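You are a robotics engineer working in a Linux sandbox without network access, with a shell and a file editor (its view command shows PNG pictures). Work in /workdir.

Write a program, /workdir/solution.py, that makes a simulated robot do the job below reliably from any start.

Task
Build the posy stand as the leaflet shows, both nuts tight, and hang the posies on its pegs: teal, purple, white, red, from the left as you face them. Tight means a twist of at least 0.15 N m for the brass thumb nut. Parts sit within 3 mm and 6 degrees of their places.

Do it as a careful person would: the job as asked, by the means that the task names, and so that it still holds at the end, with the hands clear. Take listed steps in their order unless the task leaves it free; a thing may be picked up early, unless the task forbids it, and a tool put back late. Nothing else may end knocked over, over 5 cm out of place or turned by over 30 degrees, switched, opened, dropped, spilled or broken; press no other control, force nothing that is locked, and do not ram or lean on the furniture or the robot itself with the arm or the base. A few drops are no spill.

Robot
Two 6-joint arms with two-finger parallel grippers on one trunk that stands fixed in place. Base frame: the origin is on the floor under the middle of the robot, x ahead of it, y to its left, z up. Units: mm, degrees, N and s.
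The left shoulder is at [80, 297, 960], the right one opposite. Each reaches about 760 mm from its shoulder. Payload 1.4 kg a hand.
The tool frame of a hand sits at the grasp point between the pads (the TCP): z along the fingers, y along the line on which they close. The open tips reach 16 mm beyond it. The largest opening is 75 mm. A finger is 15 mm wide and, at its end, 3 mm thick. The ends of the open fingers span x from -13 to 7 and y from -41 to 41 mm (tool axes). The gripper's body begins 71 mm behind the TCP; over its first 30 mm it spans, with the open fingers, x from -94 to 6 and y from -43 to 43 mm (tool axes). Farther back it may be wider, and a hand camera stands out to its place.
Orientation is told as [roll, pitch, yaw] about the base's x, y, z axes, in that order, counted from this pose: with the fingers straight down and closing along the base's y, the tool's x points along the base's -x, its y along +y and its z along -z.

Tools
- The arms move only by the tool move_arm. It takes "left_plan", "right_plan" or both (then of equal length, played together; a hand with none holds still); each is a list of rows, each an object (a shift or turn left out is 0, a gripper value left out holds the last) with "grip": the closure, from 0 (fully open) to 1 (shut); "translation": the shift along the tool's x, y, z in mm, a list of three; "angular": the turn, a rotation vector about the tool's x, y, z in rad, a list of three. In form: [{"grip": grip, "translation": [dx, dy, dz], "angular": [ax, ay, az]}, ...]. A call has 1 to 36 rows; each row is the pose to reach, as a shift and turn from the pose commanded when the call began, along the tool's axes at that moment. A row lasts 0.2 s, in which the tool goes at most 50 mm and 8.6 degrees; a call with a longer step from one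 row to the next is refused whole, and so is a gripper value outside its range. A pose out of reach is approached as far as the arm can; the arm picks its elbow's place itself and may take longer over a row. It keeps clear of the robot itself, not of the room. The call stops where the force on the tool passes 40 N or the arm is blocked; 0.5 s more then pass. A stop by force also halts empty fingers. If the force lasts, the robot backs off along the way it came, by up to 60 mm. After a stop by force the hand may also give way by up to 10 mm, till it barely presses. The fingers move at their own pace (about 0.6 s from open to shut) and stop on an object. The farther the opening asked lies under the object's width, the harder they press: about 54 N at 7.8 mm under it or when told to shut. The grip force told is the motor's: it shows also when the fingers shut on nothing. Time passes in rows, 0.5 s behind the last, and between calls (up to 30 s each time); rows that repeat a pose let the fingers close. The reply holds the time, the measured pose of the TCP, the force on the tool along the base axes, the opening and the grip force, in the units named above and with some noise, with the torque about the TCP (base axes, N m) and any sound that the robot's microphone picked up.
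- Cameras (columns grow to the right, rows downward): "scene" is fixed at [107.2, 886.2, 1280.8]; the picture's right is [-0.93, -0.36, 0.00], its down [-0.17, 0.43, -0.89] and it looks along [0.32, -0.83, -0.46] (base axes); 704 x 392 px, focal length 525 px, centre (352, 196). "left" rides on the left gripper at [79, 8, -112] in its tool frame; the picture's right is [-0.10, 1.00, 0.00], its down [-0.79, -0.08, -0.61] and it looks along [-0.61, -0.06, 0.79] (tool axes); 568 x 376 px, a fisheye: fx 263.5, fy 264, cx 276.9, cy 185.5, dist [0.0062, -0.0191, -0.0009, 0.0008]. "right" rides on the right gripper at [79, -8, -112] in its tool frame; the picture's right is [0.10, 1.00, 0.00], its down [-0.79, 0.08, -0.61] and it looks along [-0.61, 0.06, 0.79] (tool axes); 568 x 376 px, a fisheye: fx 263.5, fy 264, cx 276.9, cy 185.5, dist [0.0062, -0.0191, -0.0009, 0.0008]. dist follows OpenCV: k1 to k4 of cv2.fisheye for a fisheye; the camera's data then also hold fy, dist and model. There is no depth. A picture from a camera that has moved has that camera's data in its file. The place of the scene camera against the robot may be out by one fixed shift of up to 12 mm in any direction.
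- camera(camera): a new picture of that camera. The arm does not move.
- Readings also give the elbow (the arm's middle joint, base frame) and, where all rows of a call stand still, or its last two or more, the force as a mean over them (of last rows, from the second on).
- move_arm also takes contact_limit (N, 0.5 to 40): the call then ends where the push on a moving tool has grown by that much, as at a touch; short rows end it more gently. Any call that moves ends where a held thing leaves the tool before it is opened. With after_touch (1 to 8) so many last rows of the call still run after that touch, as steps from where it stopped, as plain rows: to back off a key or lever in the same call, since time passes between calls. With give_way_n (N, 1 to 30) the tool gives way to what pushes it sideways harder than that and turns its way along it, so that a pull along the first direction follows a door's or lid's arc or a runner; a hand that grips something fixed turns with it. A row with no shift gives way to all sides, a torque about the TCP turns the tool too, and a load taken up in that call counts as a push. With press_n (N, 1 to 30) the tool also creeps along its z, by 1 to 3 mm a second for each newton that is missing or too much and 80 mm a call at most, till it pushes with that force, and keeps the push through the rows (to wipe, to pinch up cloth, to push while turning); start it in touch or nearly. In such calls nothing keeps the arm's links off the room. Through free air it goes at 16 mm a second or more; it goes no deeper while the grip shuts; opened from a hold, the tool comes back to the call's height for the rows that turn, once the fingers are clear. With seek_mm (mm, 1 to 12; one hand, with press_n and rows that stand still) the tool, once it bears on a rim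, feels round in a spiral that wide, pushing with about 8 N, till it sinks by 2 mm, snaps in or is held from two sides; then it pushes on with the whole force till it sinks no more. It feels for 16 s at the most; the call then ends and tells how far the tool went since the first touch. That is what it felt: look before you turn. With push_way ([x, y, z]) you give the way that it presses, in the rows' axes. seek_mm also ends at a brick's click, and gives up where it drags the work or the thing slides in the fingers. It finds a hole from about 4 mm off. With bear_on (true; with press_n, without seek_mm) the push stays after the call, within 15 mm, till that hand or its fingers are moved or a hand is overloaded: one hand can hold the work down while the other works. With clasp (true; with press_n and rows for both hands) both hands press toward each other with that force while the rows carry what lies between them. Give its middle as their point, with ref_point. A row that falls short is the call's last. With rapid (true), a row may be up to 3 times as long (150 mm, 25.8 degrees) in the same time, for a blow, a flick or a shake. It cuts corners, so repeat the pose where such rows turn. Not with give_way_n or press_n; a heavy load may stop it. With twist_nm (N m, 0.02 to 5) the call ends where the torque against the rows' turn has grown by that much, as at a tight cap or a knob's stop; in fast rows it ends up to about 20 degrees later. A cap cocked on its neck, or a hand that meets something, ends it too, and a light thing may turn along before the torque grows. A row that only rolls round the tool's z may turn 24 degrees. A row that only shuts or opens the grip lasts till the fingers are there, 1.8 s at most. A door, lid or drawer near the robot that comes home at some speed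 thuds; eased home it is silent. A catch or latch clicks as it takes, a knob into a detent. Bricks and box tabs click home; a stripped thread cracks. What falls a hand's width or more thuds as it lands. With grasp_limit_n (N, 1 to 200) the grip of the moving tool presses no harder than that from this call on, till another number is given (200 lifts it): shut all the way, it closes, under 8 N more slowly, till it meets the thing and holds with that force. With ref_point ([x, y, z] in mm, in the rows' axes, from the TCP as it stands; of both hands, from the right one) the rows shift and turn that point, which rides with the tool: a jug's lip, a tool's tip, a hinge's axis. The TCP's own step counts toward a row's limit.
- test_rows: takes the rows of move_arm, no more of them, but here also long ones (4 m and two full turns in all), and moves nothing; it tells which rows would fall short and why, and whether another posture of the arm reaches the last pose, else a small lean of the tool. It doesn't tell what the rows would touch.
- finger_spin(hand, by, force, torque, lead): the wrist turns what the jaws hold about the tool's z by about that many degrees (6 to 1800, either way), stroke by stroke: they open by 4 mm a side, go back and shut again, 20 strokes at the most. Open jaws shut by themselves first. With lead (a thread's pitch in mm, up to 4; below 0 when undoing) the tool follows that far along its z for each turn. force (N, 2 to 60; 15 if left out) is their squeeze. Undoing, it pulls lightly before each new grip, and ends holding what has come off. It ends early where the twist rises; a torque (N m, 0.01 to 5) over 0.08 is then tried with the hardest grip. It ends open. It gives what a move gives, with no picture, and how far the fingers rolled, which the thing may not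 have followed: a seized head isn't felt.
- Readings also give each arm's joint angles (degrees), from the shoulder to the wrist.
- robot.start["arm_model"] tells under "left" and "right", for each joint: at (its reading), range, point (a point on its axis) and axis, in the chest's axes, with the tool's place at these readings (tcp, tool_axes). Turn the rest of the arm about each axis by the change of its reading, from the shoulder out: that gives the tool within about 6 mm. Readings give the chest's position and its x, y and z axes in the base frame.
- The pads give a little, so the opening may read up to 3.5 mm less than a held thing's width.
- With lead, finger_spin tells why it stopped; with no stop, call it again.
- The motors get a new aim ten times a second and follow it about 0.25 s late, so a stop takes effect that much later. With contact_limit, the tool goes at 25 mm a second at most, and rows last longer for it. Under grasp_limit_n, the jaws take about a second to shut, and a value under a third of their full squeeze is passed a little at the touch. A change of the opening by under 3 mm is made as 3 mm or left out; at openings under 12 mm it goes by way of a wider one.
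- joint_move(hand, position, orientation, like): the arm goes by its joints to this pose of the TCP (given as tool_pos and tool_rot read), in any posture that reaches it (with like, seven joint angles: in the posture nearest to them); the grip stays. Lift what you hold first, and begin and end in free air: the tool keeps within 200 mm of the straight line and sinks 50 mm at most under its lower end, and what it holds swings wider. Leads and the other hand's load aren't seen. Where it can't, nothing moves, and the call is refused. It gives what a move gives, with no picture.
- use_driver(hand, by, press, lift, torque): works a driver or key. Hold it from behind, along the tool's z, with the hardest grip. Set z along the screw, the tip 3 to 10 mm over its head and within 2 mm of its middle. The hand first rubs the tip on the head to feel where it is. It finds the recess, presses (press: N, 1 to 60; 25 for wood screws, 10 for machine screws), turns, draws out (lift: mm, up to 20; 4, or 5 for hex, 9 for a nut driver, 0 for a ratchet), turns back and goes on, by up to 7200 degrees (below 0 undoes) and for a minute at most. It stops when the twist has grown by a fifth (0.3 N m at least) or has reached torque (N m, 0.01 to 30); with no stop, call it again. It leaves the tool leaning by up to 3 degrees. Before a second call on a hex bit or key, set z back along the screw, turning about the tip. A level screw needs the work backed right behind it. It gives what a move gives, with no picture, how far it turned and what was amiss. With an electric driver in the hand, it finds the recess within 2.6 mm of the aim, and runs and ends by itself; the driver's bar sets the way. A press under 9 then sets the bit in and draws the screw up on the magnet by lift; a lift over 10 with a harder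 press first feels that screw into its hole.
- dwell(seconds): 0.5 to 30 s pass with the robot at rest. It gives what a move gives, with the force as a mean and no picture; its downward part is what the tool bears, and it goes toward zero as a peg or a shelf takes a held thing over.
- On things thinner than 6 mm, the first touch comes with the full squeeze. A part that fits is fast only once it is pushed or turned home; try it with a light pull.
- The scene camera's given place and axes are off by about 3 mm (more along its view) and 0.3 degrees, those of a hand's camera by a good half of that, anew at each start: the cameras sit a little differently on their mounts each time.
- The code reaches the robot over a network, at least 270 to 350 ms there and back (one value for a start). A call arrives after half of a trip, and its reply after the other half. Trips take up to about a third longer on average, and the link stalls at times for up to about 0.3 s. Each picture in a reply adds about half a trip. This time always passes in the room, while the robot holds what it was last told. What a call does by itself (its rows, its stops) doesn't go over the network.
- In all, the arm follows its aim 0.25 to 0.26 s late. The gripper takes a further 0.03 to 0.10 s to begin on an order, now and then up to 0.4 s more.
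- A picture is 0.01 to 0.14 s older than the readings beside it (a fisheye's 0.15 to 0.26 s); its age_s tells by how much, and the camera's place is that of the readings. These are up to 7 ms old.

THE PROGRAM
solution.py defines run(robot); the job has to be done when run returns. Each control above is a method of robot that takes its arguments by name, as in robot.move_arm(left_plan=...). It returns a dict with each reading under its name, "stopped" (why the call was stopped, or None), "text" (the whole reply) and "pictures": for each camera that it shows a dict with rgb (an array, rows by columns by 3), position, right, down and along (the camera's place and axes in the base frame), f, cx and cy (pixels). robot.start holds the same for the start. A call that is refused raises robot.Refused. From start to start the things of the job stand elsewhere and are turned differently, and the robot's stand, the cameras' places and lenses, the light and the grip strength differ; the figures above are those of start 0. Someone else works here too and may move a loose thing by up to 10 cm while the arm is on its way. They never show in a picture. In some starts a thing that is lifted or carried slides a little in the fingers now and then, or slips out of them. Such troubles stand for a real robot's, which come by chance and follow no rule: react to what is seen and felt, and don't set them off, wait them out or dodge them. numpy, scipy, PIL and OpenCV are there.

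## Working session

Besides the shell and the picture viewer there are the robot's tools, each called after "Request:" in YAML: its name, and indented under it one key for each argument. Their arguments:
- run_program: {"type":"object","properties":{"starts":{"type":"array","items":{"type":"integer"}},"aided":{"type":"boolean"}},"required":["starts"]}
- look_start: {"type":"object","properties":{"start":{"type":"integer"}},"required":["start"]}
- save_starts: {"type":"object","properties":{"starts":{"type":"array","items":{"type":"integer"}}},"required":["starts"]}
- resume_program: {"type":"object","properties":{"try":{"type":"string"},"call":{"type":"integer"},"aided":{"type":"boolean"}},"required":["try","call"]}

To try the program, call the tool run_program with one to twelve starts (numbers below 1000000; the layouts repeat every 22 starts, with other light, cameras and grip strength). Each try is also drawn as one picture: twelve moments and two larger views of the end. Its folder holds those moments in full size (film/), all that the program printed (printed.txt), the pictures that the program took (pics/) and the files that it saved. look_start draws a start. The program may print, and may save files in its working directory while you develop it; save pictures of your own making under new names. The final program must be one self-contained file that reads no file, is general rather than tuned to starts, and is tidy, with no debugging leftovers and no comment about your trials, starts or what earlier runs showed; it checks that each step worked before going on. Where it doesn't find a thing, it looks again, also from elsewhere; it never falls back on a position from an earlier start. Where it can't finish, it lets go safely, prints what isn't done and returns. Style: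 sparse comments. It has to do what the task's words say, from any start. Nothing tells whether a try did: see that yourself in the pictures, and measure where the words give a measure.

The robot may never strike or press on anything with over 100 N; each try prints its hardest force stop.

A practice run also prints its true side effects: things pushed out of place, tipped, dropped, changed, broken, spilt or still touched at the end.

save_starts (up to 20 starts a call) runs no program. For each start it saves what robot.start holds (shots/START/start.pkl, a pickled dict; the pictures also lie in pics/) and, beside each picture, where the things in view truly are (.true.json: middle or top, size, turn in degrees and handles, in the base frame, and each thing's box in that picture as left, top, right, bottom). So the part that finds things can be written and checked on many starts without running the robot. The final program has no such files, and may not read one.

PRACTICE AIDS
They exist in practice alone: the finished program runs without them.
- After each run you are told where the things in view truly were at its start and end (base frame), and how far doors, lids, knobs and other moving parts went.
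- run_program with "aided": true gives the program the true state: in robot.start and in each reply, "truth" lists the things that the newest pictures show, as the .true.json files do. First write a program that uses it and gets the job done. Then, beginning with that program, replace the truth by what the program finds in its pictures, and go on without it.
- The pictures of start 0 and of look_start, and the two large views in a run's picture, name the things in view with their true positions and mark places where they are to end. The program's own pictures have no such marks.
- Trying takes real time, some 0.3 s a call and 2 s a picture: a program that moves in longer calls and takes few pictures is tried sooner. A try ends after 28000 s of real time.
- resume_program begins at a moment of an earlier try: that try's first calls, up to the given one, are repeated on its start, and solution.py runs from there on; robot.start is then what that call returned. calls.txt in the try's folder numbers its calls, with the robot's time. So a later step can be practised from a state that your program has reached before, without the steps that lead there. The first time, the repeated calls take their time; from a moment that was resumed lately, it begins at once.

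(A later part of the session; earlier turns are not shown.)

```bash
cd /workdir/dev; cat src/f_motion.py src/g_handling.py
```

```text
# Motion

SHAKE = np.outer([1, -0.85, 0.7, -0.55, 0.4, -0.25, 0.1, 0], [0.5, 0.6, -0.8, 0.8, 0.8, 0.8]) * DEG


class Setback(Exception):
    """A step went wrong in a way that a fresh attempt may mend."""


class DeadEnd(Exception):
    """The job can't be finished."""


def eased(path, tools, mm, degrees):
    """Spreads a path of joint angles over rows, starting and ending gently."""
    distance, angle = gap(tools[:-1], tools[1:])
    cost = np.max([distance / mm, angle / degrees, np.abs(np.diff(path, axis=0)).max(1) / DEG / degrees], 0)
    length = np.r_[0, np.cumsum(cost + 1e-9)]
    t = np.linspace(0, 1, int(1.5 * length[-1]) + 3)[1:]
    return np.stack([np.interp(t * t * (3 - 2 * t) * length[-1], length, joint) for joint in path.T], 1)


def through(*points):
    legs = [np.linspace(a, b, 2 + int(np.abs(b - a).max() / (2 * DEG)))[1:] for a, b in zip(points, points[1:])]
    return np.vstack([points[0]] + legs)


class Rig:
    """Moves the arms on the estimate and keeps them off the things."""

    def __init__(self, robot):
        self.robot, self.world = robot, World(robot.start)
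        self.rng = np.random.default_rng(1)
        self.walls = [box((-300, -700, 0), (158, 700, 893)), box((-300, -700, 0), (125, 700, 1300))]

    def obstacles(self, arm, skip=()):
        out = [(np.eye(4), b) for b in self.walls]
        for part in self.world.parts:
            if part.known and part not in skip and not (arm and part.rides_on(arm)):
                T = part.pose
                out += [(T, b) for b in part.kind.boxes]
        return out

    def body(self, arm, q, opening, load=None):
        """Points with radii that cover the arm, and its load, at each of these joint angles."""
        frames = arm.frames(q)
        hand = np.vstack([PALM, finger(-1, opening), finger(1, opening)] + ([] if load is None else [load]))
        balls = np.stack([carry(frames[int(b[0])], b[1:4]) for b in BALLS[4:]], -2)
        return (np.concatenate([balls, carry(frames[6], hand)], -2),
                np.r_[BALLS[4:, 4], np.full(len(PALM), 3), np.zeros(len(hand) - len(PALM))])

    def apart(self, points, radii, arm, q):
        """Clearance of such points from an arm at the joint angles q."""
        frames = arm.frames(q)
        balls = np.array([carry(frames[int(b[0])], b[1:4]) for b in BALLS])
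        hand = carry(inv(frames[6]), points)
        gaps = [norm(points - ball, axis=-1) - r for ball, r in zip(balls, BALLS[:, 4])]
        wide = arm.opening / 2 + np.array([9, 25])
        gaps += [box_distance(hand, box((-30, -wide[0], -15), (7, wide[0], 16))),
                 box_distance(hand, box((-62, -wide[1], -68), (7, wide[1], -15))),
                 box_distance(hand, box((-94, -48, -101), (7, 48, -61)))]
        return (np.min(gaps, 0) - radii).min(-1)

    def clearance(self, arm, q, opening=None, load=None, obstacles=None, alone=False):
        points, radii = self.body(arm, q, arm.opening if opening is None else opening, load)
        other = self.world.other(arm)
        least = np.inf if alone else self.apart(points, radii, other, other.q) - 8
        # The elbow and forearm stay high above everything but the other arm.
        points, radii = points[..., 5:, :], radii[5:]
        least = np.minimum(least, (points[..., 2] - TABLE - radii).min(-1) + 2)
        low, high = (points - radii[:, None]).min(1) - 35, (points + radii[:, None]).max(1) + 35
        for T, bounds in self.obstacles(arm) if obstacles is None else obstacles:
            middle, half = carry(T, bounds.mean(0)), np.abs(T[:3, :3]) @ np.ptp(bounds, axis=0) / 2
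            near = ((middle + half > low) & (middle - half < high)).all(1)
            if near.any():
                gaps = box_distance((points[near] - place(T)) @ T[:3, :3], bounds) - radii
                least[near] = np.minimum(least[near], gaps.min(1))
        return least

    def load_of(self, arm):
        return carry(arm.held.offset, arm.held.kind.cloud) if arm.held else None

    def route(self, arm, goal):
        """Bends the straight path in joint space until it is free. Gives it and the clearance that it lacks."""
        load, obstacles, rng = self.load_of(arm), self.obstacles(arm), self.rng
        ends = self.clearance(arm, np.array([arm.q, goal]), None, load, obstacles)

        def rated(stops):
            path = through(*stops)
            points = place(arm.chain.tool(path))
            near = [norm(points - points[i], axis=1) + 200 * norm(path - path[i], axis=1) for i in (0, -1)]
            wanted = np.minimum(22, np.minimum(ends[0] + 0.1 * near[0], ends[1] + 0.1 * near[1]) - 1.5)
            clear = self.clearance(arm, path, None, load, obstacles)
            lack = np.maximum(wanted - clear, 0)
            return SimpleNamespace(stops=stops, path=path, lack=lack.max(), cost=lack @ lack + 2 * len(path),
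                                   free=np.all(clear > np.minimum(0.4 * wanted, wanted - 1)))

        best = now = straight = rated(arm.q + np.outer([0, 0.15, 0.4, 0.6, 0.85, 1], goal - arm.q))
        for attempt in range(600):
            if best.free and best.lack <= attempt / 25:
                return best.path, best.lack
            now = straight if attempt % 120 == 0 else now
            first, last = np.sort(rng.integers(1, 5, 2))
            stops, size = now.stops.copy(), rng.uniform(0.1, 1) * min(1.5, 0.3 + now.lack / 25)
            step = size * (rng.normal(0, 55, 3) + (-35, 0, 35))
            turn = nudge(size * rng.normal(0, 1, 6) * scatter(0, 14))
            stops[first:last + 1], room = arm.chain.solve(pose(p=step) @ arm.chain.tool(stops[first:last + 1]) @ turn)
            if room.min() > -15:
                stops[1:-1] = np.clip(stops[1:-1], Chain.LOW + DEG, Chain.HIGH - DEG)
                now = min(now, rated(stops), key=lambda r: r.cost)
                best = min(best, now, key=lambda r: (not r.free, r.cost))
        raise Setback("no free way for the %s arm" % arm.name)

    def note(self, reply, driven):
        for arm in self.world.arms:
            arm.follow(arm.reading(reply), arm is driven)
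            arm.opening, arm.twist = reply[arm.name + "_gripper_width"], reply[arm.name + "_ft_torque"][2]

    def play(self, arm, path, grips=None, **options):
        """Commands these joint angles, one a row."""
        for first in range(0, len(path), 36):
            tools = arm.chain.tool(np.array(path[first:first + 36]))
            rows = [{"translation": d[:3].tolist(), "angular": d[3:].tolist()} for d in nudge_of(inv(arm.aim) @ tools)]
            for row, grip in zip(rows, grips[first:] if grips else ()):
                row["grip"] = grip
            try:
                reply = self.robot.move_arm(**{arm.name + "_plan": rows}, **options)
            except self.robot.Refused as refusal:
                raise Setback(refusal)
            self.note(reply, None if grips else arm)
            arm.aim = arm.reading(reply) if reply["stopped"] else tools[-1]
            for holder in self.world.arms:
                if holder.held and not grips and holder.opening < holder.held.kind.width - 6:
                    part, holder.held = holder.held, None
                    part.lose(fallen=True)
                    raise Setback("the %s slipped out" % part.name)
            if reply["stopped"]:
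                raise Setback(reply["stopped"])

    def command(self, arm):
        return arm.chain.solve(arm.aim)[0]

    def lead(self, arm, q, push=None):
        """How far the soft joints are commanded past q to bear the load and to push (point, force)."""
        frames, part = arm.frames(q), arm.held
        loads = [push] if push else []
        if part:
            loads.append((carry(frames[6] @ part.offset, part.kind.middle), part.kind.weight * Z))
        return arm.bias + sum(arm.chain.torques(frames, *load) for load in loads) / Chain.STIFFNESS

    def follow(self, arm, path, mm, degrees, push=None, shake=0.0):
        """Runs along a path that starts where the arm is. A fading shake at its end frees the joints."""
        start, end = self.command(arm) - arm.q, self.lead(arm, path[-1], push)
        length = np.r_[0, np.cumsum(norm(np.diff(path, axis=0), axis=1) + 1e-6)]
        path = path + start + np.outer(length / length[-1], end - start)
        rows = eased(path, arm.chain.tool(path), mm, degrees)
        self.play(arm, np.vstack([rows, rows[-1] + shake * SHAKE if shake else rows[-1:]]))

    def reach(self, arm, T):
        q, room = arm.joints(T)
        if room.min() < -1:
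            raise Setback("out of the %s arm's reach" % arm.name)
        return q

    def travel(self, arm, T):
        path, lack = self.route(arm, self.reach(arm, T))
        self.follow(arm, path, *np.array((26, 4.5) if arm.held else (36, 5.5)) / (1 + lack / 10))

    def curve(self, arm, tools, mm, degrees, push=None, shake=0.0):
        """Runs through tool poses, the first of which is about where the tool is."""
        self.follow(arm, np.vstack([arm.q, self.reach(arm, tools)[1:]]), mm, degrees, push, shake)

    def line(self, arm, T, mm=14.0, push=None, shake=0.0):
        self.follow(arm, self.reach(arm, blend(arm.pose, T, np.linspace(0, 1, 12))), mm, 3, push, shake)

    def settle(self, arm, T, within, point=(0, 0, 0), tries=4):
        """Brings this point of the tool, in free air, to where it is at the pose T."""
        for _ in range(tries):
            self.line(arm, T, 10, shake=1.0)
            lag = np.clip(self.reach(arm, T) - arm.q, -1.5 * DEG, 1.5 * DEG)
            arm.bias += lag * (0.25 + 0.5 * ramp(np.abs(lag), 0.3 * DEG, 0.9 * DEG))
            if norm((carry(T, point) - carry(arm.pose, point)) * (1, 1, 0.6)) < within:
                return True
        return False

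    @contextmanager
    def close_work(self, arm):
        """After a setback in here, the hand backs out straight to where it began."""
        start = arm.pose
        try:
            yield
        except Setback:
            if not arm.held:
                self.grip(arm, 45)
            self.line(arm, start, 6)
            raise

    def grip(self, arm, opening, limit=200):
        closure = float(np.clip(1 - opening / 75, 0, 1))
        self.play(arm, [self.command(arm)] * 2, [closure] * 2, grasp_limit_n=limit)

    def picture(self, arm):
        return self.robot.camera(camera=arm.name)["pictures"][arm.name]

    def look(self, arm):
        view, base = self.world.view(arm, self.picture(arm)), self.world.base
        seen = self.world.observe(view, arm)
        base.misses = {True: 0, False: base.misses + 1, None: base.misses}[seen.get(base)]
        if base.misses > 3:
            base.lose()
            raise Setback("the base isn't where it was")
        return view, seen

    def park(self, arm):
        T = hand_pose((270, 390 * arm.side, 1010), 20 * arm.side, -10)
        if gap(arm.pose, T)[0] > 30:
            self.travel(arm, T)

    def viewpoint(self, arm, target, prefer, distance=(150, 230), avoid=(), skip=()):
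        """A tool pose from which the camera sees the target; prefer rates the directions toward the camera."""
        count, rng, other = 3000, self.rng, self.world.other(arm)
        toward = np.arctan2(*(target - arm.chain.root)[1::-1]) / DEG
        R = hand_pose((0, 0, 0), toward + rng.uniform(-70, 70, count), rng.uniform(-80, 10, count),
                      rng.uniform(-35, 35, count))
        side, up = rng.uniform(-0.65, 0.65, count), rng.uniform(0.1, 0.5, count)
        ray = unit(np.c_[np.tan(side), -np.tan(up), np.ones(count)])
        far = rng.uniform(*distance, count)
        seen_at = carry(arm.camera.offset, ray * far[:, None])
        tools = pose(p=target - np.einsum("nij,nj->ni", R[:, :3, :3], seen_at)) @ R
        q, room = arm.joints(tools)
        eyes = carry(tools, place(arm.camera.offset))
        merit = (prefer(unit(eyes - target)) - far / 400 + np.minimum(room, 12) / 30
                 - 0.5 * ramp(np.hypot(0.55 * side, up), 0.36, 0.22) - 0.08 * norm(q - arm.q, axis=1))
        order = [i for i in np.argsort(-merit) if room[i] > 3][:240]
        obstacles, hiding = self.obstacles(arm), self.obstacles(arm, skip)
        for first in range(0, len(order), 30):
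            chosen = np.array(order[first:first + 30])
            free = self.clearance(arm, q[chosen], None, self.load_of(arm), obstacles) > 22
            for busy in avoid:
                free &= self.apart(*self.body(arm, q[chosen], arm.opening), other, busy) > 30
            sight = target + (eyes[chosen] - target)[:, None] * np.linspace(0.2, 1, 12)[:, None]
            free &= self.apart(sight, 0, other, avoid[-1] if len(avoid) else other.q) > 4
            for T, bounds in hiding:
                free &= ~crosses(carry(inv(T), sight[:, 0]), carry(inv(T), sight[:, -1]), bounds, 3)
            if free.any():
                return tools[chosen[free][0]]
        return None


# Picking and placing

HOVER = 45.0


def holds(kind, places, yaws, pitches, tip=3.5):
    """Tool poses in the frame of a lying part, with the fingertips this high over the table."""
    x, yaw, pitch = grid(places, yaws, pitches).T
    R = hand_pose((0, 0, 0), yaw, pitch)
    pad, lowest = carry(R, (-2, 0, 12)), carry(R, [(6, 0, 16), (-8, 0, 16)])[..., 2].min(1)
    return shift(x - pad[:, 0], -pad[:, 1], tip - kind.rest - lowest) @ R


def any_holds(kind):
    """Costs and holds for merely moving a part."""
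    places = {"post": (50, 80, 110, 140), "rail": (0, -60, 60), "nut": (0,), "posy": (24, 14)}[kind.name]
    G = holds(kind, places, range(0, 360, 20 if kind is NUT else 180), (41, 36, 28, 15, 0, -14, -30, -43))
    return np.abs(G[:, 0, 3] - kind.middle[0]) / 300 + 0.5 * np.abs(G[:, 2, 2] + 0.98), G


def strain(arm, tools):
    """A cost for how near the arm comes to its limits over each series of poses."""
    room = arm.room(tools).min(-1)
    return np.where(room > 3.5, 1 - np.minimum(room, 16) / 16, np.inf)


def cheapest(moves, ends, stop):
    """The cheapest series of (spot, way) from spot 0, where each way takes a part up and puts it down."""
    so_far, links, best, least = np.r_[0, stop[1:] + np.inf], [], [], np.inf
    for _ in range(4):
        total = so_far[:, None] + ends
        if total.min() < least:
            least, (spot, way) = total.min(), np.unravel_index(total.argmin(), total.shape)
            best = [(spot, moves.shape[1] + way)]
            for sources, ways in links[::-1]:
                way = ways[spot]
                best[:0], spot = [(sources[way], way), (spot, way)], sources[way]
        taken = so_far[:, None] + moves
        put = taken.min(0) + moves
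        links.append((taken.argmin(0), put.argmin(1)))
        so_far = put.min(1) + stop
    return best


def raised(T, heights):
    """Each of the poses T at each of these heights above it."""
    return shift(z=np.array(heights, float)) @ T[..., None, :, :]


class Handler(Rig):
    """Finds, picks up and moves the parts."""

    def __init__(self, robot):
        super().__init__(robot)
        self.ground, self.goal, self.reserved, self.whim = None, None, [], 0.0

    def survey(self):
        world = self.world
        for arm in world.arms:
            self.park(arm)
            self.grip(arm, 0)
            arm.camera.local = inv(arm.chain.tool(arm.q)) @ camera_pose(self.picture(arm))
        views = [((340, 170, 1040), -20, -20, 0), ((400, 110, 1000), -35, -25, 15), ((330, 120, 930), 25, -25, -10),
                 ((400, 120, 900), -80, -10, 0), ((400, 150, 920), -20, -55, -15), ((330, 200, 890), -35, 8, 0)]
        for arm in world.arms:
            for (x, y, z), yaw, pitch, roll in views:
                self.travel(arm, hand_pose((x, y * arm.side, z), yaw * arm.side, pitch, roll * arm.side))
                self.look(arm)
            self.park(arm)
        for part in world.parts:
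            self.find(part)
        self.bound_ground()

    def bound_ground(self):
        """Keeps the work to the stretch of table on which the parts lie."""
        world = self.world
        ends = np.vstack([carry(p.pose, p.kind.cloud) for p in world.parts])
        back = carry(world.base.pose, BASE.cloud)[:, 0].max()
        self.ground = box((185, ends[:, 1].min() - 20), (back + 10, ends[:, 1].max() + 45))
        # The leaflet leans back behind the base.
        self.walls.append(box((back + 80, world.base.pose[1, 3] - 330, 800), (1200, 1200, 1020)))

    def find(self, part):
        """Looks for a missing part wherever it is likeliest to be."""
        for _ in range(30):
            if part.known:
                return
            spot = max(part.PLACES, key=lambda p: part.odds @ part.near(p, 50))
            part.odds *= 1 - 0.4 * part.near(spot, 60)
            self.inspect(spot, lambda v: v[:, 2] + 0.4 * self.rng.random(len(v)), (230, 350))
        if not part.known:
            raise DeadEnd("can't find the " + part.name)

    def inspect(self, target, prefer, distance, skip=()):
        """Looks at a point with whichever free hand gets the better view."""
        for arm in sorted(self.world.arms, key=lambda a: self.rng.normal(0, 60) - target[1] * a.side):
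            other = self.world.other(arm)
            if not arm.held:
                if not other.held:
                    self.park(other)
                T = self.viewpoint(arm, target, prefer, distance, skip=skip)
                if T is not None:
                    self.grip(arm, 0)
                    self.travel(arm, T)
                    return self.look(arm)[1]
        return {}

    def tightness(self, arm, tools, opening, obstacles, least=1.5):
        """A cost for how near the arm comes to things at these poses."""
        q, room = arm.joints(tools)
        clear = self.clearance(arm, q, opening, None, obstacles, True) - least
        if clear.min() < 0 or room.min() < 1:
            return np.inf
        return ramp(clear.min(), 4, 0) + 2 * ramp(clear[-1], 16, 0)

    def spots(self, part):
        """Free places on the table for a part, with the room around each: now, and off what is reserved."""
        cells = grid(*(np.arange(lo, hi, 4) for lo, hi in self.ground.T), [TABLE + 12])
        count, kind = 30000 if part.kind in (POST, RAIL) else 3000, part.kind
        xy = self.rng.uniform(*self.ground, (count, 2))
        poses = shift(*xy.T, TABLE + kind.rest) @ spin(Z, self.rng.uniform(-180, 180, count))
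        points = carry(poses, np.unique(kind.cloud * (1, 1, 0), axis=0))[..., :2]
        space, rooms = np.minimum(20 - box_distance(cells[:, :2], self.ground), 40), []
        for things in (self.obstacles(None, [part]), self.reserved):
            for T, bounds in things:
                space = np.minimum(space, box_distance(carry(inv(T), cells), bounds))
            plan = np.pad(space.reshape(len(np.unique(cells[:, 0])), -1), 1)
            index = np.clip(np.int32((points - self.ground[0]) / 4 + 1.5), 0, np.array(plan.shape) - 1)
            rooms.append(plan[index[..., 0], index[..., 1]].min(1))
        chosen = np.union1d(*(np.flatnonzero(room > 16)[:800] for room in rooms))
        return poses[chosen], rooms[0][chosen], rooms[1][chosen]

    def in_the_way(self, part, things):
        points = carry(part.pose, part.kind.cloud)
        return any(box_distance(carry(inv(T), points), bounds).min() < 10 for T, bounds in things)

    def plan(self, part, options):
        """The first of the fewest and easiest moves that end with a part taken by one of the options.

        An option is a cost, an arm and a hold. Gives arm, hold and where to put the part (None: keep it).
        """
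        kind, obstacles = part.kind, self.obstacles(None, [part])
        poses, room, lasting = self.spots(part)
        distance, angle = gap(part.pose, poses)
        stop = np.r_[np.inf, 3 - room / 40 + distance / 700 + angle / 300 * (kind is not NUT)]
        stay = np.where(np.r_[not self.in_the_way(part, self.reserved), lasting > 16], 0, np.inf)
        poses = np.concatenate([part.pose[None], poses])
        ways = [(cost, arm, G) for arm in self.world.arms for cost, G in zip(*any_holds(kind))]
        moves, ways = len(ways), ways + options
        costs = np.array([cost + self.rng.uniform(0, self.whim) + strain(arm, raised(poses @ G, (0, HOVER)))
                          for cost, arm, G in ways]).T
        costs[:, moves:] += stay[:, None]
        checked, fresh = set(), [(0, way) for way in np.flatnonzero(costs[0] < np.inf)]
        for _ in range(400):
            for spot, way in fresh:
                _, arm, G = ways[way]
                tight = self.tightness(arm, raised(poses[spot] @ G, (0, 20, HOVER)), kind.width + 9,
                                       obstacles + (self.coming(part) if way >= moves else []))
                costs[spot, way] += tight
                if spot and tight > 0.5:
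                    distance, angle = gap(poses[spot], poses[1:])
                    costs[1:, way] += 0.3 * ((distance < 40) & (angle < 30))
            checked.update(fresh)
            steps = cheapest(costs[:, :moves], costs[:, moves:], stop)
            fresh = [step for step in steps if step not in checked]
            if not steps:
                break
            if not fresh:
                return (*ways[steps[0][1]][1:], poses[steps[1][0]] if len(steps) > 1 else None)
        raise Setback("can't get at the " + part.name)

    def coming(self, part):
        """What will stand in the room by the time that this part is needed."""
        return [] if self.goal is None else [(self.goal, b) for b in FRAME[:{RAIL: 2, POSY: 4}.get(part.kind, 3)]]

    def make_ready(self, part, options):
        """Moves a part until it lies clear and one of the options can take it. Gives that arm and hold."""
        for _ in range(5):
            self.find(part)
            arm, G, T = self.plan(part, options)
            if T is None:
                return arm, G
            self.pick(arm, part, G)
            self.put_down(arm, T)
        raise Setback("can't get at the " + part.name)

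    def fetch(self, part, options):
        arm, G = self.make_ready(part, options)
        self.pick(arm, part, G)
        return arm

    def make_way(self, arm, tools):
        """Parks the other arm if it is near any of these poses."""
        other = self.world.other(arm)
        points, radii = self.body(arm, through(arm.q, *self.reach(arm, tools)), 40, self.load_of(arm))
        if self.apart(points, radii, other, other.q).min() < 50:
            self.park(other)

    def confirm(self, arm, part):
        """Measures a lying part from close by, with a second look from higher up if in doubt."""
        start = arm.pose
        for height in (0, 50):
            if height and arm.room(shift(z=height) @ start) > 2:
                self.travel(arm, shift(z=height) @ start)
            part.loosen(scatter((2.5, 2.5, 0), (0, 0, 2)))
            view, seen = self.look(arm)
            if seen[part]:
                return
        part.lose()
        self.world.search(view, arm, [part], place(part.pose)[:2] + box((-130, -130), (130, 130)))
        raise Setback("the %s isn't where it was" % part.name)

    def pick(self, arm, part, G):
        width = part.kind.width
        self.make_way(arm, raised(part.pose @ G, (HOVER, 0)))
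        q = self.reach(arm, raised(part.pose @ G, (0, 20)))
        opening = next(width + extra for extra in (22, 16, 12, 9) if extra == 9 or self.clearance(
            arm, q, width + extra, None, self.obstacles(arm, [part]), True).min() > min(extra / 4, 5))
        self.grip(arm, max(opening, 45))
        self.travel(arm, shift(z=HOVER) @ part.pose @ G)
        self.confirm(arm, part)
        self.grip(arm, opening)
        with self.close_work(arm):
            self.settle(arm, shift(z=28) @ part.pose @ G, 1.5, tries=2)
            self.settle(arm, part.pose @ G, 1.0, tries=2)
            self.grip(arm, 0)
            if abs(arm.opening - width + 1) > 3.5:
                part.lose(fallen=True)
                raise Setback("missed the " + part.name)
        self.seize(arm, part, G)
        self.line(arm, shift(z=HOVER) @ arm.pose, 10)

    def seize(self, arm, part, G):
        """The pads centre and square the part; it stays as it lay along them."""
        d = nudge_of(inv(arm.pose) @ part.pose @ G) * (1, 0, 1, 0, 1, 0)
        local = nudge(d) @ inv(G)
        play = scatter((1.5, 0.4, 1.5), (0.6, 1.5, 0.6) if part.kind in (POST, RAIL) else (3, 3, 3))
        part.reset(arm, local, twists(inv(local)) * play)
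        arm.held = part

    def check_hold(self, arm, *watchers):
        """Measures anew how the part lies in the fingers, as it may have slid."""
        part = arm.held
        for width in (1, 2.5):
            part.loosen(width * twists(inv(part.offset)) * scatter((2, 0.05, 2), (0.1, 3, 0.1)))
            if self.sees(part, arm, *watchers):
                return True
        return False

    def sees(self, part, *eyes):
        return any([self.look(eye)[1].get(part) for eye in eyes])

    def put_down(self, arm, T):
        part = arm.held
        self.make_way(arm, raised(T @ inv(part.offset), (HOVER, 0)))
        self.travel(arm, shift(z=HOVER) @ T @ inv(part.offset))
        sure = self.check_hold(arm)
        with self.close_work(arm):
            self.line(arm, shift(z=8) @ T @ inv(part.offset))
            self.line(arm, shift(z=-2) @ T @ inv(part.offset), 4)
        self.let_go(arm, part.kind.width + 12)
        part.lay(part.pose, 2, 2)
        part.fallen = False
        if not sure:
            part.lose(fallen=True)
        self.line(arm, shift(z=HOVER) @ arm.pose)

    def lay_aside(self, arm):
        """Puts the held part on the nearest free place that the hand can get to."""
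        part = arm.held
        poses, room, _ = self.spots(part)
        distance, angle = gap(part.pose, poses)
        tools = raised(poses @ inv(part.offset), (0, 20, HOVER))
        costs = strain(arm, tools) - room / 40 + distance / 300 + angle / 200
        for i in np.argsort(costs)[:200]:
            if costs[i] + self.tightness(arm, tools[i], part.kind.width + 12, self.obstacles(arm), -3) < np.inf:
                return self.put_down(arm, poses[i])
        raise Setback("no place to put the %s down" % part.name)

    def let_go(self, arm, opening):
        arm.held = None
        self.grip(arm, opening)
```

```bash
cd /workdir/dev; cat src/h_job.py
```

```text
# The job

SIDE_HOLD = holds(POST, [88], [0], [21])[0]
SKEWS = np.array([0, -8, 8, -16, 16, -24, 24])
TWIST, FREE_RUN = 0.33, 1900
PLAY = {POST: scatter(0.3, 0.45), RAIL: scatter((1.5, 1.5, 0.3), (1, 0.1, 0.4)), NUT: scatter((0.3, 0.3, 0.8), 1),
        POSY: twists(shift(RING)) * scatter((1, 1, 4), (12, 4, 2))}


def socket(side, quarter=0):
    return shift(side * SPAN, 0, BASE_TOP - TENON) @ spin(Z, 90 * np.asarray(quarter)) @ spin(Y, -90)


def hook(peg, out=0.0, rise=0.0, skew=0.0):
    """Where a posy hangs in the rail's frame, drawn out along its peg and lifted."""
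    ring = peg * X + (PEG_ROOT + PEG_TIP) / 2 + out * unit(PEG_TIP - PEG_ROOT) + (rise - RING_RADIUS + RING_WIRE + 2) * Z
    return pose(p=ring) @ spin(Z, 90 + skew) @ spin(Y, -90) @ shift(-RING)


def awkwardness(T):
    """How far a place of the stand is from those where both arms work well; up to 1 will do."""
    x, y = T[..., 0, 3], T[..., 1, 3]
    return np.max([np.abs(x - 425) / 35, np.abs(y - 75) / 85, np.abs(wrap(yaw_of(T) + 90 - 0.1 * y)) / 10], 0)


class Job(Handler):

    def __init__(self, robot):
        super().__init__(robot)
        self.planted, self.started, self.turned, self.tight, self.complete = {}, {}, {}, set(), False

    def watch(self, arm, target, tools, elevation=35, skip=(), distance=(150, 230)):
        """Brings the other hand's camera to see the target from the side while this arm is at these poses."""
        other, tools = self.world.other(arm), np.array(tools)
        own = unit((carry(tools[-1], place(arm.camera.offset)) - target) * (1, 1, 0))

        def prefer(v):
            return -1.2 * np.abs(unit(v * (1, 1, 0)) @ own) ** 2 - np.abs(np.arcsin(v[:, 2]) / DEG - elevation) / 50

        T = self.viewpoint(other, target, prefer, distance, self.reach(arm, tools), skip)
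        if T is not None:
            with suppress(Setback):
                self.grip(other, 0)
                self.travel(other, T)
                return (other,)
        return ()

    def align(self, arm, target, point, watchers, within):
        """Settles a point of the held part where target() puts it, until the cameras agree."""
        part = arm.held
        for _ in range(3):
            self.settle(arm, target() @ inv(part.offset), within, carry(part.offset, point), 2)
            seen = self.sees(part, arm, *watchers) or self.check_hold(arm, *watchers)
            if seen and norm((carry(target(), point) - carry(part.pose, point))[:2]) < 1.3 * within:
                return

    def carry_to(self, arm, T, mm=5.0, press=0.0, shake=1.0):
        """Moves the held part straight to T, pressing down if it meets something."""
        self.line(arm, T @ inv(arm.held.offset), mm, (carry(T, arm.held.kind.middle), -press * Z), shake)

    def unsettle(self, share=1.0):
        """Allows for a touch having shifted the base, or what sits on it within its play."""
        world = self.world
        world.base.loosen(share * scatter((0.7, 0.7, 0), (0, 0, 0.3)))
        for part in world.posts + [world.rail]:
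            if part.parent is world.base:
                part.reset(world.base, part.local, PLAY[part.kind])

    def insert(self, arm, above, point, watchers, within=1.0, press=0.0):
        """Lowers the held part until it enters; above(h) is its pose with that point h over the entry."""
        part = arm.held
        self.unsettle()
        self.check_hold(arm, *watchers)
        for attempt in range(12):
            aside = pose(p=carry(spin(Z, 137.5 * attempt), 0.65 * np.sqrt(max(attempt - 1, 0)) * X))
            self.align(arm, lambda: aside @ above(4.5), point, watchers, within)
            self.carry_to(arm, aside @ above(-8), 3, press)
            self.check_hold(arm, *watchers)
            if (carry(part.pose, point) - carry(above(0), point))[2] < -4:
                return
            self.carry_to(arm, aside @ above(7), shake=0)
            self.unsettle()
            self.sees(part, arm, *watchers)
        raise Setback("the %s won't go into its place" % part.name)

    def press_home(self, arm, seat, watchers):
        part = arm.held
        for press, allowed in ((1, 1.5), (2, 1.5), (4, 2), (4, 2.5)):
            self.carry_to(arm, seat(), 4, press)
            self.check_hold(arm, *watchers)
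            if (carry(part.pose, part.kind.cloud) - carry(seat(), part.kind.cloud))[:, 2].mean() < allowed:
                return self.line(arm, arm.pose, shake=1.0)
        raise Setback("the %s sticks on its way home" % part.name)

    def mount(self, arm, parent, local, opening):
        """Lets go of the held part at its place on the stand."""
        part = arm.held
        self.let_go(arm, opening)
        part.reset(parent, local, PLAY[part.kind])

    def expect(self, arm, *parts):
        """Makes sure that fitted parts are in their places, looking from elsewhere if need be."""
        unseen = set(parts)
        if arm:
            unseen -= {p for p, seen in self.look(arm)[1].items() if seen}
        for part in parts:
            for attempt in range(5):
                if part in unseen:
                    self.unsettle(3 * attempt)
                    seen = self.inspect(carry(part.pose, part.kind.middle), lambda v: self.rng.random(len(v)) - v[:, 0],
                                        (170, 300), [part, self.world.rail])
                    unseen -= {p for p in seen if seen[p]}
            if part in unseen:
                part.lose(fallen=True)
                raise Setback("the %s isn't in its place" % part.name)

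    def post_costs(self, arm, G, side, post):
        """What it takes to set a post into a socket with this hold, for each of its four turns."""
        tools = raised(self.world.base.pose @ socket(side, range(4)) @ G, (0, 25, 55))
        return [cost + (cost < np.inf and self.tightness(arm, T, 40, self.obstacles(arm, [post]), 5))
                for cost, T in zip(strain(arm, tools), tools)]

    def post_options(self, post, side):
        return [(min(self.post_costs(arm, G, side, post)) + G[0, 3] / 200 - G[0, 2], arm, G)
                for arm in self.world.arms for G in holds(POST, (62, 76, 90), [0], (11, 16, 21, 26))]

    def plant_post(self, post, side):
        base = self.world.base
        arm = self.fetch(post, self.post_options(post, side))
        seat = socket(side, np.argmin(self.post_costs(arm, inv(post.offset), side, post)))

        def above(height):
            return shift(z=TENON + height) @ base.pose @ seat

        tools = np.array([above(35), above(-TENON), above(5)]) @ inv(post.offset)
        self.make_way(arm, tools)
        self.travel(arm, tools[0])
        with self.close_work(arm):
            watchers = self.watch(arm, carry(base.pose, (side * SPAN, 0, 45)), tools, skip=[post, base])
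            self.insert(arm, above, (0, 0, 0), watchers)
            self.press_home(arm, lambda: above(-TENON), watchers)
        self.mount(arm, base, seat, 45)
        self.planted[side] = post
        self.line(arm, arm.pose @ shift(z=-50))
        self.expect(arm, post)

    def slides(self):
        """Ways for the base to a good place, within the ground and past as few parts as can be."""
        base, rng, count = self.world.base, self.rng, 1500
        y = rng.uniform(10, 140, count)
        goals = np.c_[rng.uniform(405, 445, count), y]
        turn = wrap(0.1 * y - 90 + rng.uniform(-5, 5, count) - yaw_of(base.pose))
        turn -= 360 * np.sign(turn) * (np.abs(turn) > 130) * rng.integers(2, size=count)
        bulge = rng.normal(0, 1, (count, 1, 2)) * (15 + np.abs(turn) / 4)[:, None, None]
        s = np.linspace(0, 1, 31)[:, None]
        xy = place(base.pose)[:2] * (1 - s) + goals[:, None] * s + bulge * np.sin(np.pi * s)
        turns = spin(Z, yaw_of(base.pose) + turn[:, None] * s.T)
        extent = carry(turns, corners(BASE.solids[0]))[..., :2].max(-2)
        xy = np.minimum(np.maximum(xy, self.ground[0] + extent), self.ground[1] - extent - 5)
        paths = shift(xy[..., 0], xy[..., 1], TABLE) @ turns
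        costs = awkwardness(paths[:, -1]) + np.abs(turn) / 200 + norm(np.diff(xy, axis=1), axis=-1).sum(1) / 300
        for part in self.lying_parts():
            points = carry(part.pose, np.unique(part.kind.cloud * (1, 1, 0), axis=0))
            gaps = box_distance(carry(inv(paths[:, 2::2]), points)[..., :2], BASE.solids[0][:, :2])
            costs += 1.5 * (gaps.min((1, 2)) < 14)
        return paths[np.argsort(costs)]

    def lying_parts(self):
        return [p for p in self.world.parts if p.parent is None and p.kind is not BASE]

    def grabs(self, path):
        """Splits a way of the base into stretches (arm, side, seat, poses), each dragged in one hold."""
        choices, stretches, at = [], [], 0
        for arm, side, quarter in product(self.world.arms, (-1, 1), range(4)):
            tools = (path @ socket(side, quarter) @ SIDE_HOLD)[:, None] @ shift(z=np.array([0, -55]))
            choices.append((arm, side, socket(side, quarter), tools, np.r_[arm.room(tools).min(1), 0]))
        while at < len(path) - 1:
            best, most = None, at + 0.5
            for arm, side, seat, tools, room in choices:
                end = at - 1
                while room[end + 1] > 5 and self.tightness(
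                        arm, tools[end + 1], 50, self.walls_and([(path[end + 1], FRAME[side < 0])]), 12) < np.inf:
                    end += 1
                if end > at and end + min(room[at:end + 1].min(), 20) / 21 > most:
                    best, most = (arm, side, seat, path[at:end + 1]), end + min(room[at:end + 1].min(), 20) / 21
            if not best:
                return None
            stretches.append(best)
            at = int(most)
        return stretches

    def walls_and(self, things):
        return [(np.eye(4), wall) for wall in self.walls] + things

    def bring_base(self):
        """Clears a way and slides the base, by its posts, to where the arms can finish the stand."""
        rail = self.world.rail
        for path in self.slides()[:200:8]:
            stretches = self.grabs(path)
            self.goal, self.reserved = path[-1], [(T, BASE.solids[0] + [[-4], [4]]) for T in path[::2]]
            try:
                if stretches and self.plan(rail, self.options(rail, path[-1])):
                    break
            except Setback:
                continue
        else:
            raise Setback("no way to bring the base within reach")
        for part in self.lying_parts():
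            if self.in_the_way(part, self.reserved) or self.gets_hemmed_in(part):
                self.make_ready(part, self.options(part, self.goal))
        for i, (arm, side, seat, poses) in enumerate(stretches):
            self.drag(arm, self.planted[side], seat, poses)
        self.goal, self.reserved = None, []

    def gets_hemmed_in(self, part):
        """Whether a hand can get at this part with ease now, but not once the stand is in its place."""
        def easy(obstacles):
            return any(self.tightness(arm, T, part.kind.width + 9, obstacles, 3) < 1.8 for arm in self.world.arms
                       for T in raised(part.pose @ any_holds(part.kind)[1], (0, 20, HOVER)) if strain(arm, T) < 0.7)

        later = self.obstacles(None, [part, self.world.base] + self.world.posts) + self.coming(part)
        return not easy(later) and easy(self.obstacles(None, [part]))

    def drag(self, arm, post, seat, path):
        base = self.world.base
        post.reset(base, seat, PLAY[POST])
        self.park(self.world.other(arm))
        self.grip(arm, 50)
        self.travel(arm, post.pose @ SIDE_HOLD @ shift(z=-55))
        self.look(arm)
        self.settle(arm, post.pose @ SIDE_HOLD @ shift(z=-35), 1.5, tries=2)
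        self.settle(arm, post.pose @ SIDE_HOLD, 1.2, tries=2)
        self.grip(arm, 0)
        hold = inv(base.pose) @ arm.pose
        self.curve(arm, path @ hold, 7, 2, (place(path[-1] @ hold), -0.5 * Z))
        self.line(arm, lying(BASE, arm.pose @ inv(hold)) @ hold, 4, shake=1.0)
        self.grip(arm, 45)
        base.lay(arm.pose @ inv(hold), 4, 2)
        self.line(arm, arm.pose @ shift(z=-55))
        self.look(arm)

    def options(self, part, stand):
        """The holds (cost, arm, hold) in which a part can go onto the stand at this place."""
        if part.kind is RAIL:
            return self.rail_options(stand)
        if part.kind is POSY:
            return self.posy_options(stand, PEGS[COLOURS.index(part.name)])
        return [o for side in (-1, 1) for o in self.nut_options(carry(stand, (side * SPAN, 0, STUD_TOP)))]

    def rail_options(self, stand):
        frame = self.walls_and([(stand, b) for b in FRAME[:2]])
        return [(strain(arm, tools) + self.tightness(arm, tools, 45, frame, 4) + abs(G[0, 3]) / 150 + G[2, 2], arm, G)
                for arm in self.world.arms for G in holds(RAIL, (0, -60, 60), (0, 180), range(-15, -45, -5), 5)
                for tools in [raised(stand @ RAIL_SEAT @ G, (0, 35, 60))] if strain(arm, tools) < np.inf]

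    def stud(self, side):
        return carry(self.planted[side].pose, STUD_TIP * X)

    def fit_rail(self):
        base, rail = self.world.base, self.world.rail
        arm = self.fetch(rail, self.options(rail, base.pose))
        far = max((-1, 1), key=lambda side: norm(self.stud(side) - arm.chain.root))

        def above(side, height, other_height):
            end = self.stud(side) + height * Z
            along = unit(end - self.stud(-side) - other_height * Z) * side
            across = unit(np.cross(Z, along))
            return pose(np.c_[along, across, np.cross(along, across)], end - side * SPAN * along)

        tools = np.array([above(far, 25, 25), above(far, -35, -35), above(far, 0, 8)]) @ inv(rail.offset)
        self.make_way(arm, tools)
        self.travel(arm, tools[0])
        with self.close_work(arm):
            watchers = self.watch(arm, self.stud(far), tools, 15, [rail, self.planted[far]])
            self.insert(arm, lambda h: above(far, h, max(h + 10, 6)), far * SPAN * X, watchers)
            watchers = self.watch(arm, self.stud(-far), tools, 35, [rail, self.planted[-far]]) or watchers
            self.insert(arm, lambda h: above(-far, h, min(h - 6, -9)), -far * SPAN * X, watchers)
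            self.press_home(arm, lambda: base.pose @ RAIL_SEAT, watchers)
        self.mount(arm, base, RAIL_SEAT, 42)
        self.line(arm, shift(z=10) @ arm.pose @ shift(z=-40))
        self.expect(arm, rail)

    def sweep(self, arm, top, G):
        """The headings, in turning order, through which this hold can run a nut down from the stud's top."""
        yaws = np.arctan2(*(top - arm.chain.root)[1::-1]) / DEG + np.arange(100, -101, -4)
        good = arm.room(raised(pose(p=top) @ spin(Z, yaws) @ G, (-14, 10))).min(1) > 5
        middle = len(yaws) // 2
        return yaws[np.r_[np.cumprod(good[middle::-1])[:0:-1], np.cumprod(good[middle:])] > 0]

    def nut_options(self, top, headings=range(0, 360, 10)):
        options = []
        for arm, pitch in product(self.world.arms, range(-15, -41, -5)):
            span = len(self.sweep(arm, top, holds(NUT, [0], [0], [pitch])[0]))
            options += [(3.5 - span / 10 - pitch / 30, arm, G) for G in holds(NUT, [0], headings, [pitch]) if span > 15]
        return options

    def start_nut(self, nut, side):
        """Slips a nut over a stud, down to where the thread begins."""
        post = self.planted[side]
        arm = self.fetch(nut, self.nut_options(self.stud(side)))
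        heading = yaw_of(inv(nut.offset) @ spin(Y, 180))
        yaws = self.sweep(arm, self.stud(side), spin(Z, -heading) @ inv(nut.offset))
        if len(yaws) < 8:
            raise Setback("the nut lies askew in the fingers")

        def above(height):
            return pose(p=self.stud(side) + height * Z) @ spin(Z, np.median(yaws) - heading)

        tools = np.array([above(22), above(0)]) @ inv(nut.offset)
        self.make_way(arm, tools)
        self.travel(arm, tools[0])
        with self.close_work(arm):
            watchers = self.watch(arm, self.stud(side), tools, 10, [post, self.world.rail])
            self.insert(arm, above, (0, 0, 0), watchers, 0.8, 0.5)
            self.line(arm, arm.pose, shake=1.0)
        self.mount(arm, post, shift(STUD_TIP - 7) @ spin(Y, 90), 40)
        self.started[side], self.turned[nut] = nut, 0
        self.line(arm, shift(z=25) @ arm.pose)
        self.expect(arm, nut)

    def tighten(self, nut, side):
        """Runs a nut down in long, light strokes and, near its seat, draws it up in small steps."""
        _, arm, G = min(self.nut_options(self.stud(side), [0]), key=lambda o: o[0], default=(0, None, 0))
        if not arm:
            raise DeadEnd("the nut is out of reach")
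        yaws = self.sweep(arm, self.stud(side), G)

        def tools(yaw, lift=0):
            return shift(z=lift) @ pose(p=place(nut.pose)) @ spin(Z, yaw) @ G

        def height():
            return nut.offset[0, 3] - SHOULDER - RAIL_TOP

        def swing_back(lift, looking):
            """Looks from both ends of the stroke fix the nut's place."""
            if looking:
                self.unsettle(2)
                nut.reset(nut.parent, shift(nut.offset[0, 3]) @ spin(Y, 90), PLAY[NUT])
                self.look(arm)
            self.curve(arm, tools(yaws[::-1], lift), 24, 7.5, shake=1.0)
            if looking:
                self.look(arm)
            if norm(place(arm.pose - tools(yaws[0]))) > 1.8:
                self.settle(arm, tools(yaws[0]), 1.5, tries=2)

        self.park(self.world.other(arm))
        self.grip(arm, 40)
        self.travel(arm, tools(yaws[-1], 25))
        with self.close_work(arm):
            swing_back(15, True)
            for stroke in range(int(3600 / np.ptp(yaws))):
                push = (place(nut.pose), -1.0 * Z * (height() > 4.5))
                if height() > 1 and self.turned[nut] < FREE_RUN:
                    self.turned[nut] += np.ptp(yaws)
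                    self.pinch(arm, 20)
                    self.curve(arm, tools(yaws), 20, 7, push)
                elif self.draw_up(arm, tools(np.arange(yaws[0], yaws[-1], -1)), push):
                    break
                nut.local = shift(-np.clip(height(), 0, np.ptp(yaws) / 360)) @ nut.local
                self.grip(arm, 40)
                swing_back(0, stroke % 3 == 2)
            else:
                raise Setback("the nut doesn't get tight")
        self.grip(arm, 44)
        self.line(arm, shift(z=25) @ arm.pose)
        self.unsettle(6)
        nut.loosen(PLAY[NUT])
        self.expect(arm, nut)
        if height() > 1.5:
            raise Setback("the nut binds above its seat")
        self.tight.add(nut)

    def pinch(self, arm, force):
        self.grip(arm, 0, force)
        if abs(arm.opening - NUT.width + 1) > 3.5:
            raise Setback("missed the nut on its stud")

    def draw_up(self, arm, tools, push):
        """Steps through poses a degree apart, with the hardest grip, until the twist is well over what is asked."""
        self.pinch(arm, 200)
        at = 8
        while at < len(tools):
            self.line(arm, tools[at], push=push)
            if arm.twist > TWIST:
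                return True
            at += 3 if arm.twist > TWIST / 2 else 8
        return False

    def posy_costs(self, arm, G, stand, peg):
        """What it takes to hang a posy with this hold, for each of the SKEWS."""
        tools = stand @ RAIL_SEAT @ np.stack([hook(peg, out, 6, SKEWS) for out in (0, 30, 60)], 1) @ G
        frame = self.walls_and([(stand, b) for b in FRAME[:2] + [RAIL.solids[0] + place(RAIL_SEAT)]])
        return [cost + abs(skew) / 6 + (cost < np.inf and self.tightness(arm, T, 30, frame, 4))
                for cost, skew, T in zip(strain(arm, tools), SKEWS, tools)]

    def posy_options(self, stand, peg):
        return [(min(self.posy_costs(arm, G, stand, peg)), arm, G)
                for arm in self.world.arms for G in holds(POSY, [19], [0], range(-10, 26, 5))]

    def hang(self, posy, peg):
        base, rail = self.world.base, self.world.rail
        arm = self.fetch(posy, self.posy_options(base.pose, peg))
        skew = SKEWS[np.argmin(self.posy_costs(arm, inv(posy.offset), base.pose, peg))]

        def before(out, rise=6):
            return rail.pose @ hook(peg, out, rise, skew)

        tools = np.array([before(0), before(55), before(30)]) @ inv(posy.offset)
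        self.make_way(arm, tools)
        self.travel(arm, tools[1])
        with self.close_work(arm):
            watchers = self.watch(arm, carry(before(35), RING * X), tools, 25, [posy, rail], (170, 280))
            self.check_hold(arm, *watchers)
            self.align(arm, lambda: before(30), RING * X, watchers, 2.0)
            self.carry_to(arm, before(0), 5)
            self.settle(arm, before(0, 1) @ inv(posy.offset), 1.2, carry(posy.offset, RING * X), 2)
        self.mount(arm, rail, hook(peg), 30)
        self.line(arm, before(55, 1) @ inv(before(0, 1)) @ arm.pose)
        self.expect(arm, posy)

    def loose(self, parts):
        return [p for p in parts if not p.rides_on(self.world.base)]

    def review(self):
        """Looks over all that is fitted."""
        self.expect(None, *[p for p in self.world.parts if p.rides_on(self.world.base)])

    def final_check(self):
        self.review()
        self.complete = True

    def next_step(self):
        """The first step of the leaflet that isn't done yet, with its arguments."""
        world, base = self.world, self.world.base
        self.planted, self.started = ({side: p for side, p in fitted.items() if not self.loose([p])}
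                                      for fitted in (self.planted, self.started))
        self.tight &= set(self.started.values())
        for side in sorted((-1, 1), key=lambda s: carry(base.pose, s * SPAN * X)[1]):
            if side not in self.planted:
                return self.plant_post, min(self.loose(world.posts), key=lambda p: p.pose[0, 3]), side
        if self.loose([world.rail]):
            return (self.bring_base,) if awkwardness(base.pose) > 1.3 else (self.fit_rail,)
        for side in (1, -1):
            if side not in self.started:
                return self.start_nut, min(self.loose(world.nuts), key=lambda p: p.pose[1, 3]), side
            if self.started[side] not in self.tight:
                return self.tighten, self.started[side], side
        for posy, peg in zip(world.posies, PEGS):
            if self.loose([posy]):
                return self.hang, posy, peg
        return (self.final_check,)

    def empty_hands(self):
        for arm in self.world.arms:
            if arm.held:
                self.lay_aside(arm)

    def work(self):
        """Takes step after step; after a setback it first empties the hands and takes stock."""
        for setbacks in range(25):
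            try:
                self.empty_hands()
                if self.ground is None:
                    self.survey()
                self.find(self.world.base)
                self.review()
                while not self.complete:
                    for part in self.world.parts:
                        self.find(part)
                    step, *arguments = self.next_step()
                    step(*arguments)
                return
            except (Setback, np.linalg.LinAlgError) as setback:
                print("Setback:", setback)
                self.goal, self.reserved, self.whim = None, [], min(self.whim + 0.15, 1)
        raise DeadEnd("too many setbacks")

    def withdraw(self):
        for action in [self.empty_hands] * 2 + [partial(self.park, arm) for arm in self.world.arms] * 2:
            with suppress(Setback):
                action()

    def unfinished(self):
        world = self.world
        return (["the %s isn't on the stand" % p.name for p in self.loose(world.parts[1:])]
                + ["a nut isn't tight" for nut in world.nuts if nut not in self.tight])


def run(robot):
    job = Job(robot)
    try:
        job.work()
        print("The stand is built and the posies hang on it.")
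    except DeadEnd as reason:
        print("Stopped: %s. Not done: %s." % (reason, "; ".join(job.unfinished()) or "the final check"))
    finally:
        job.withdraw()
```

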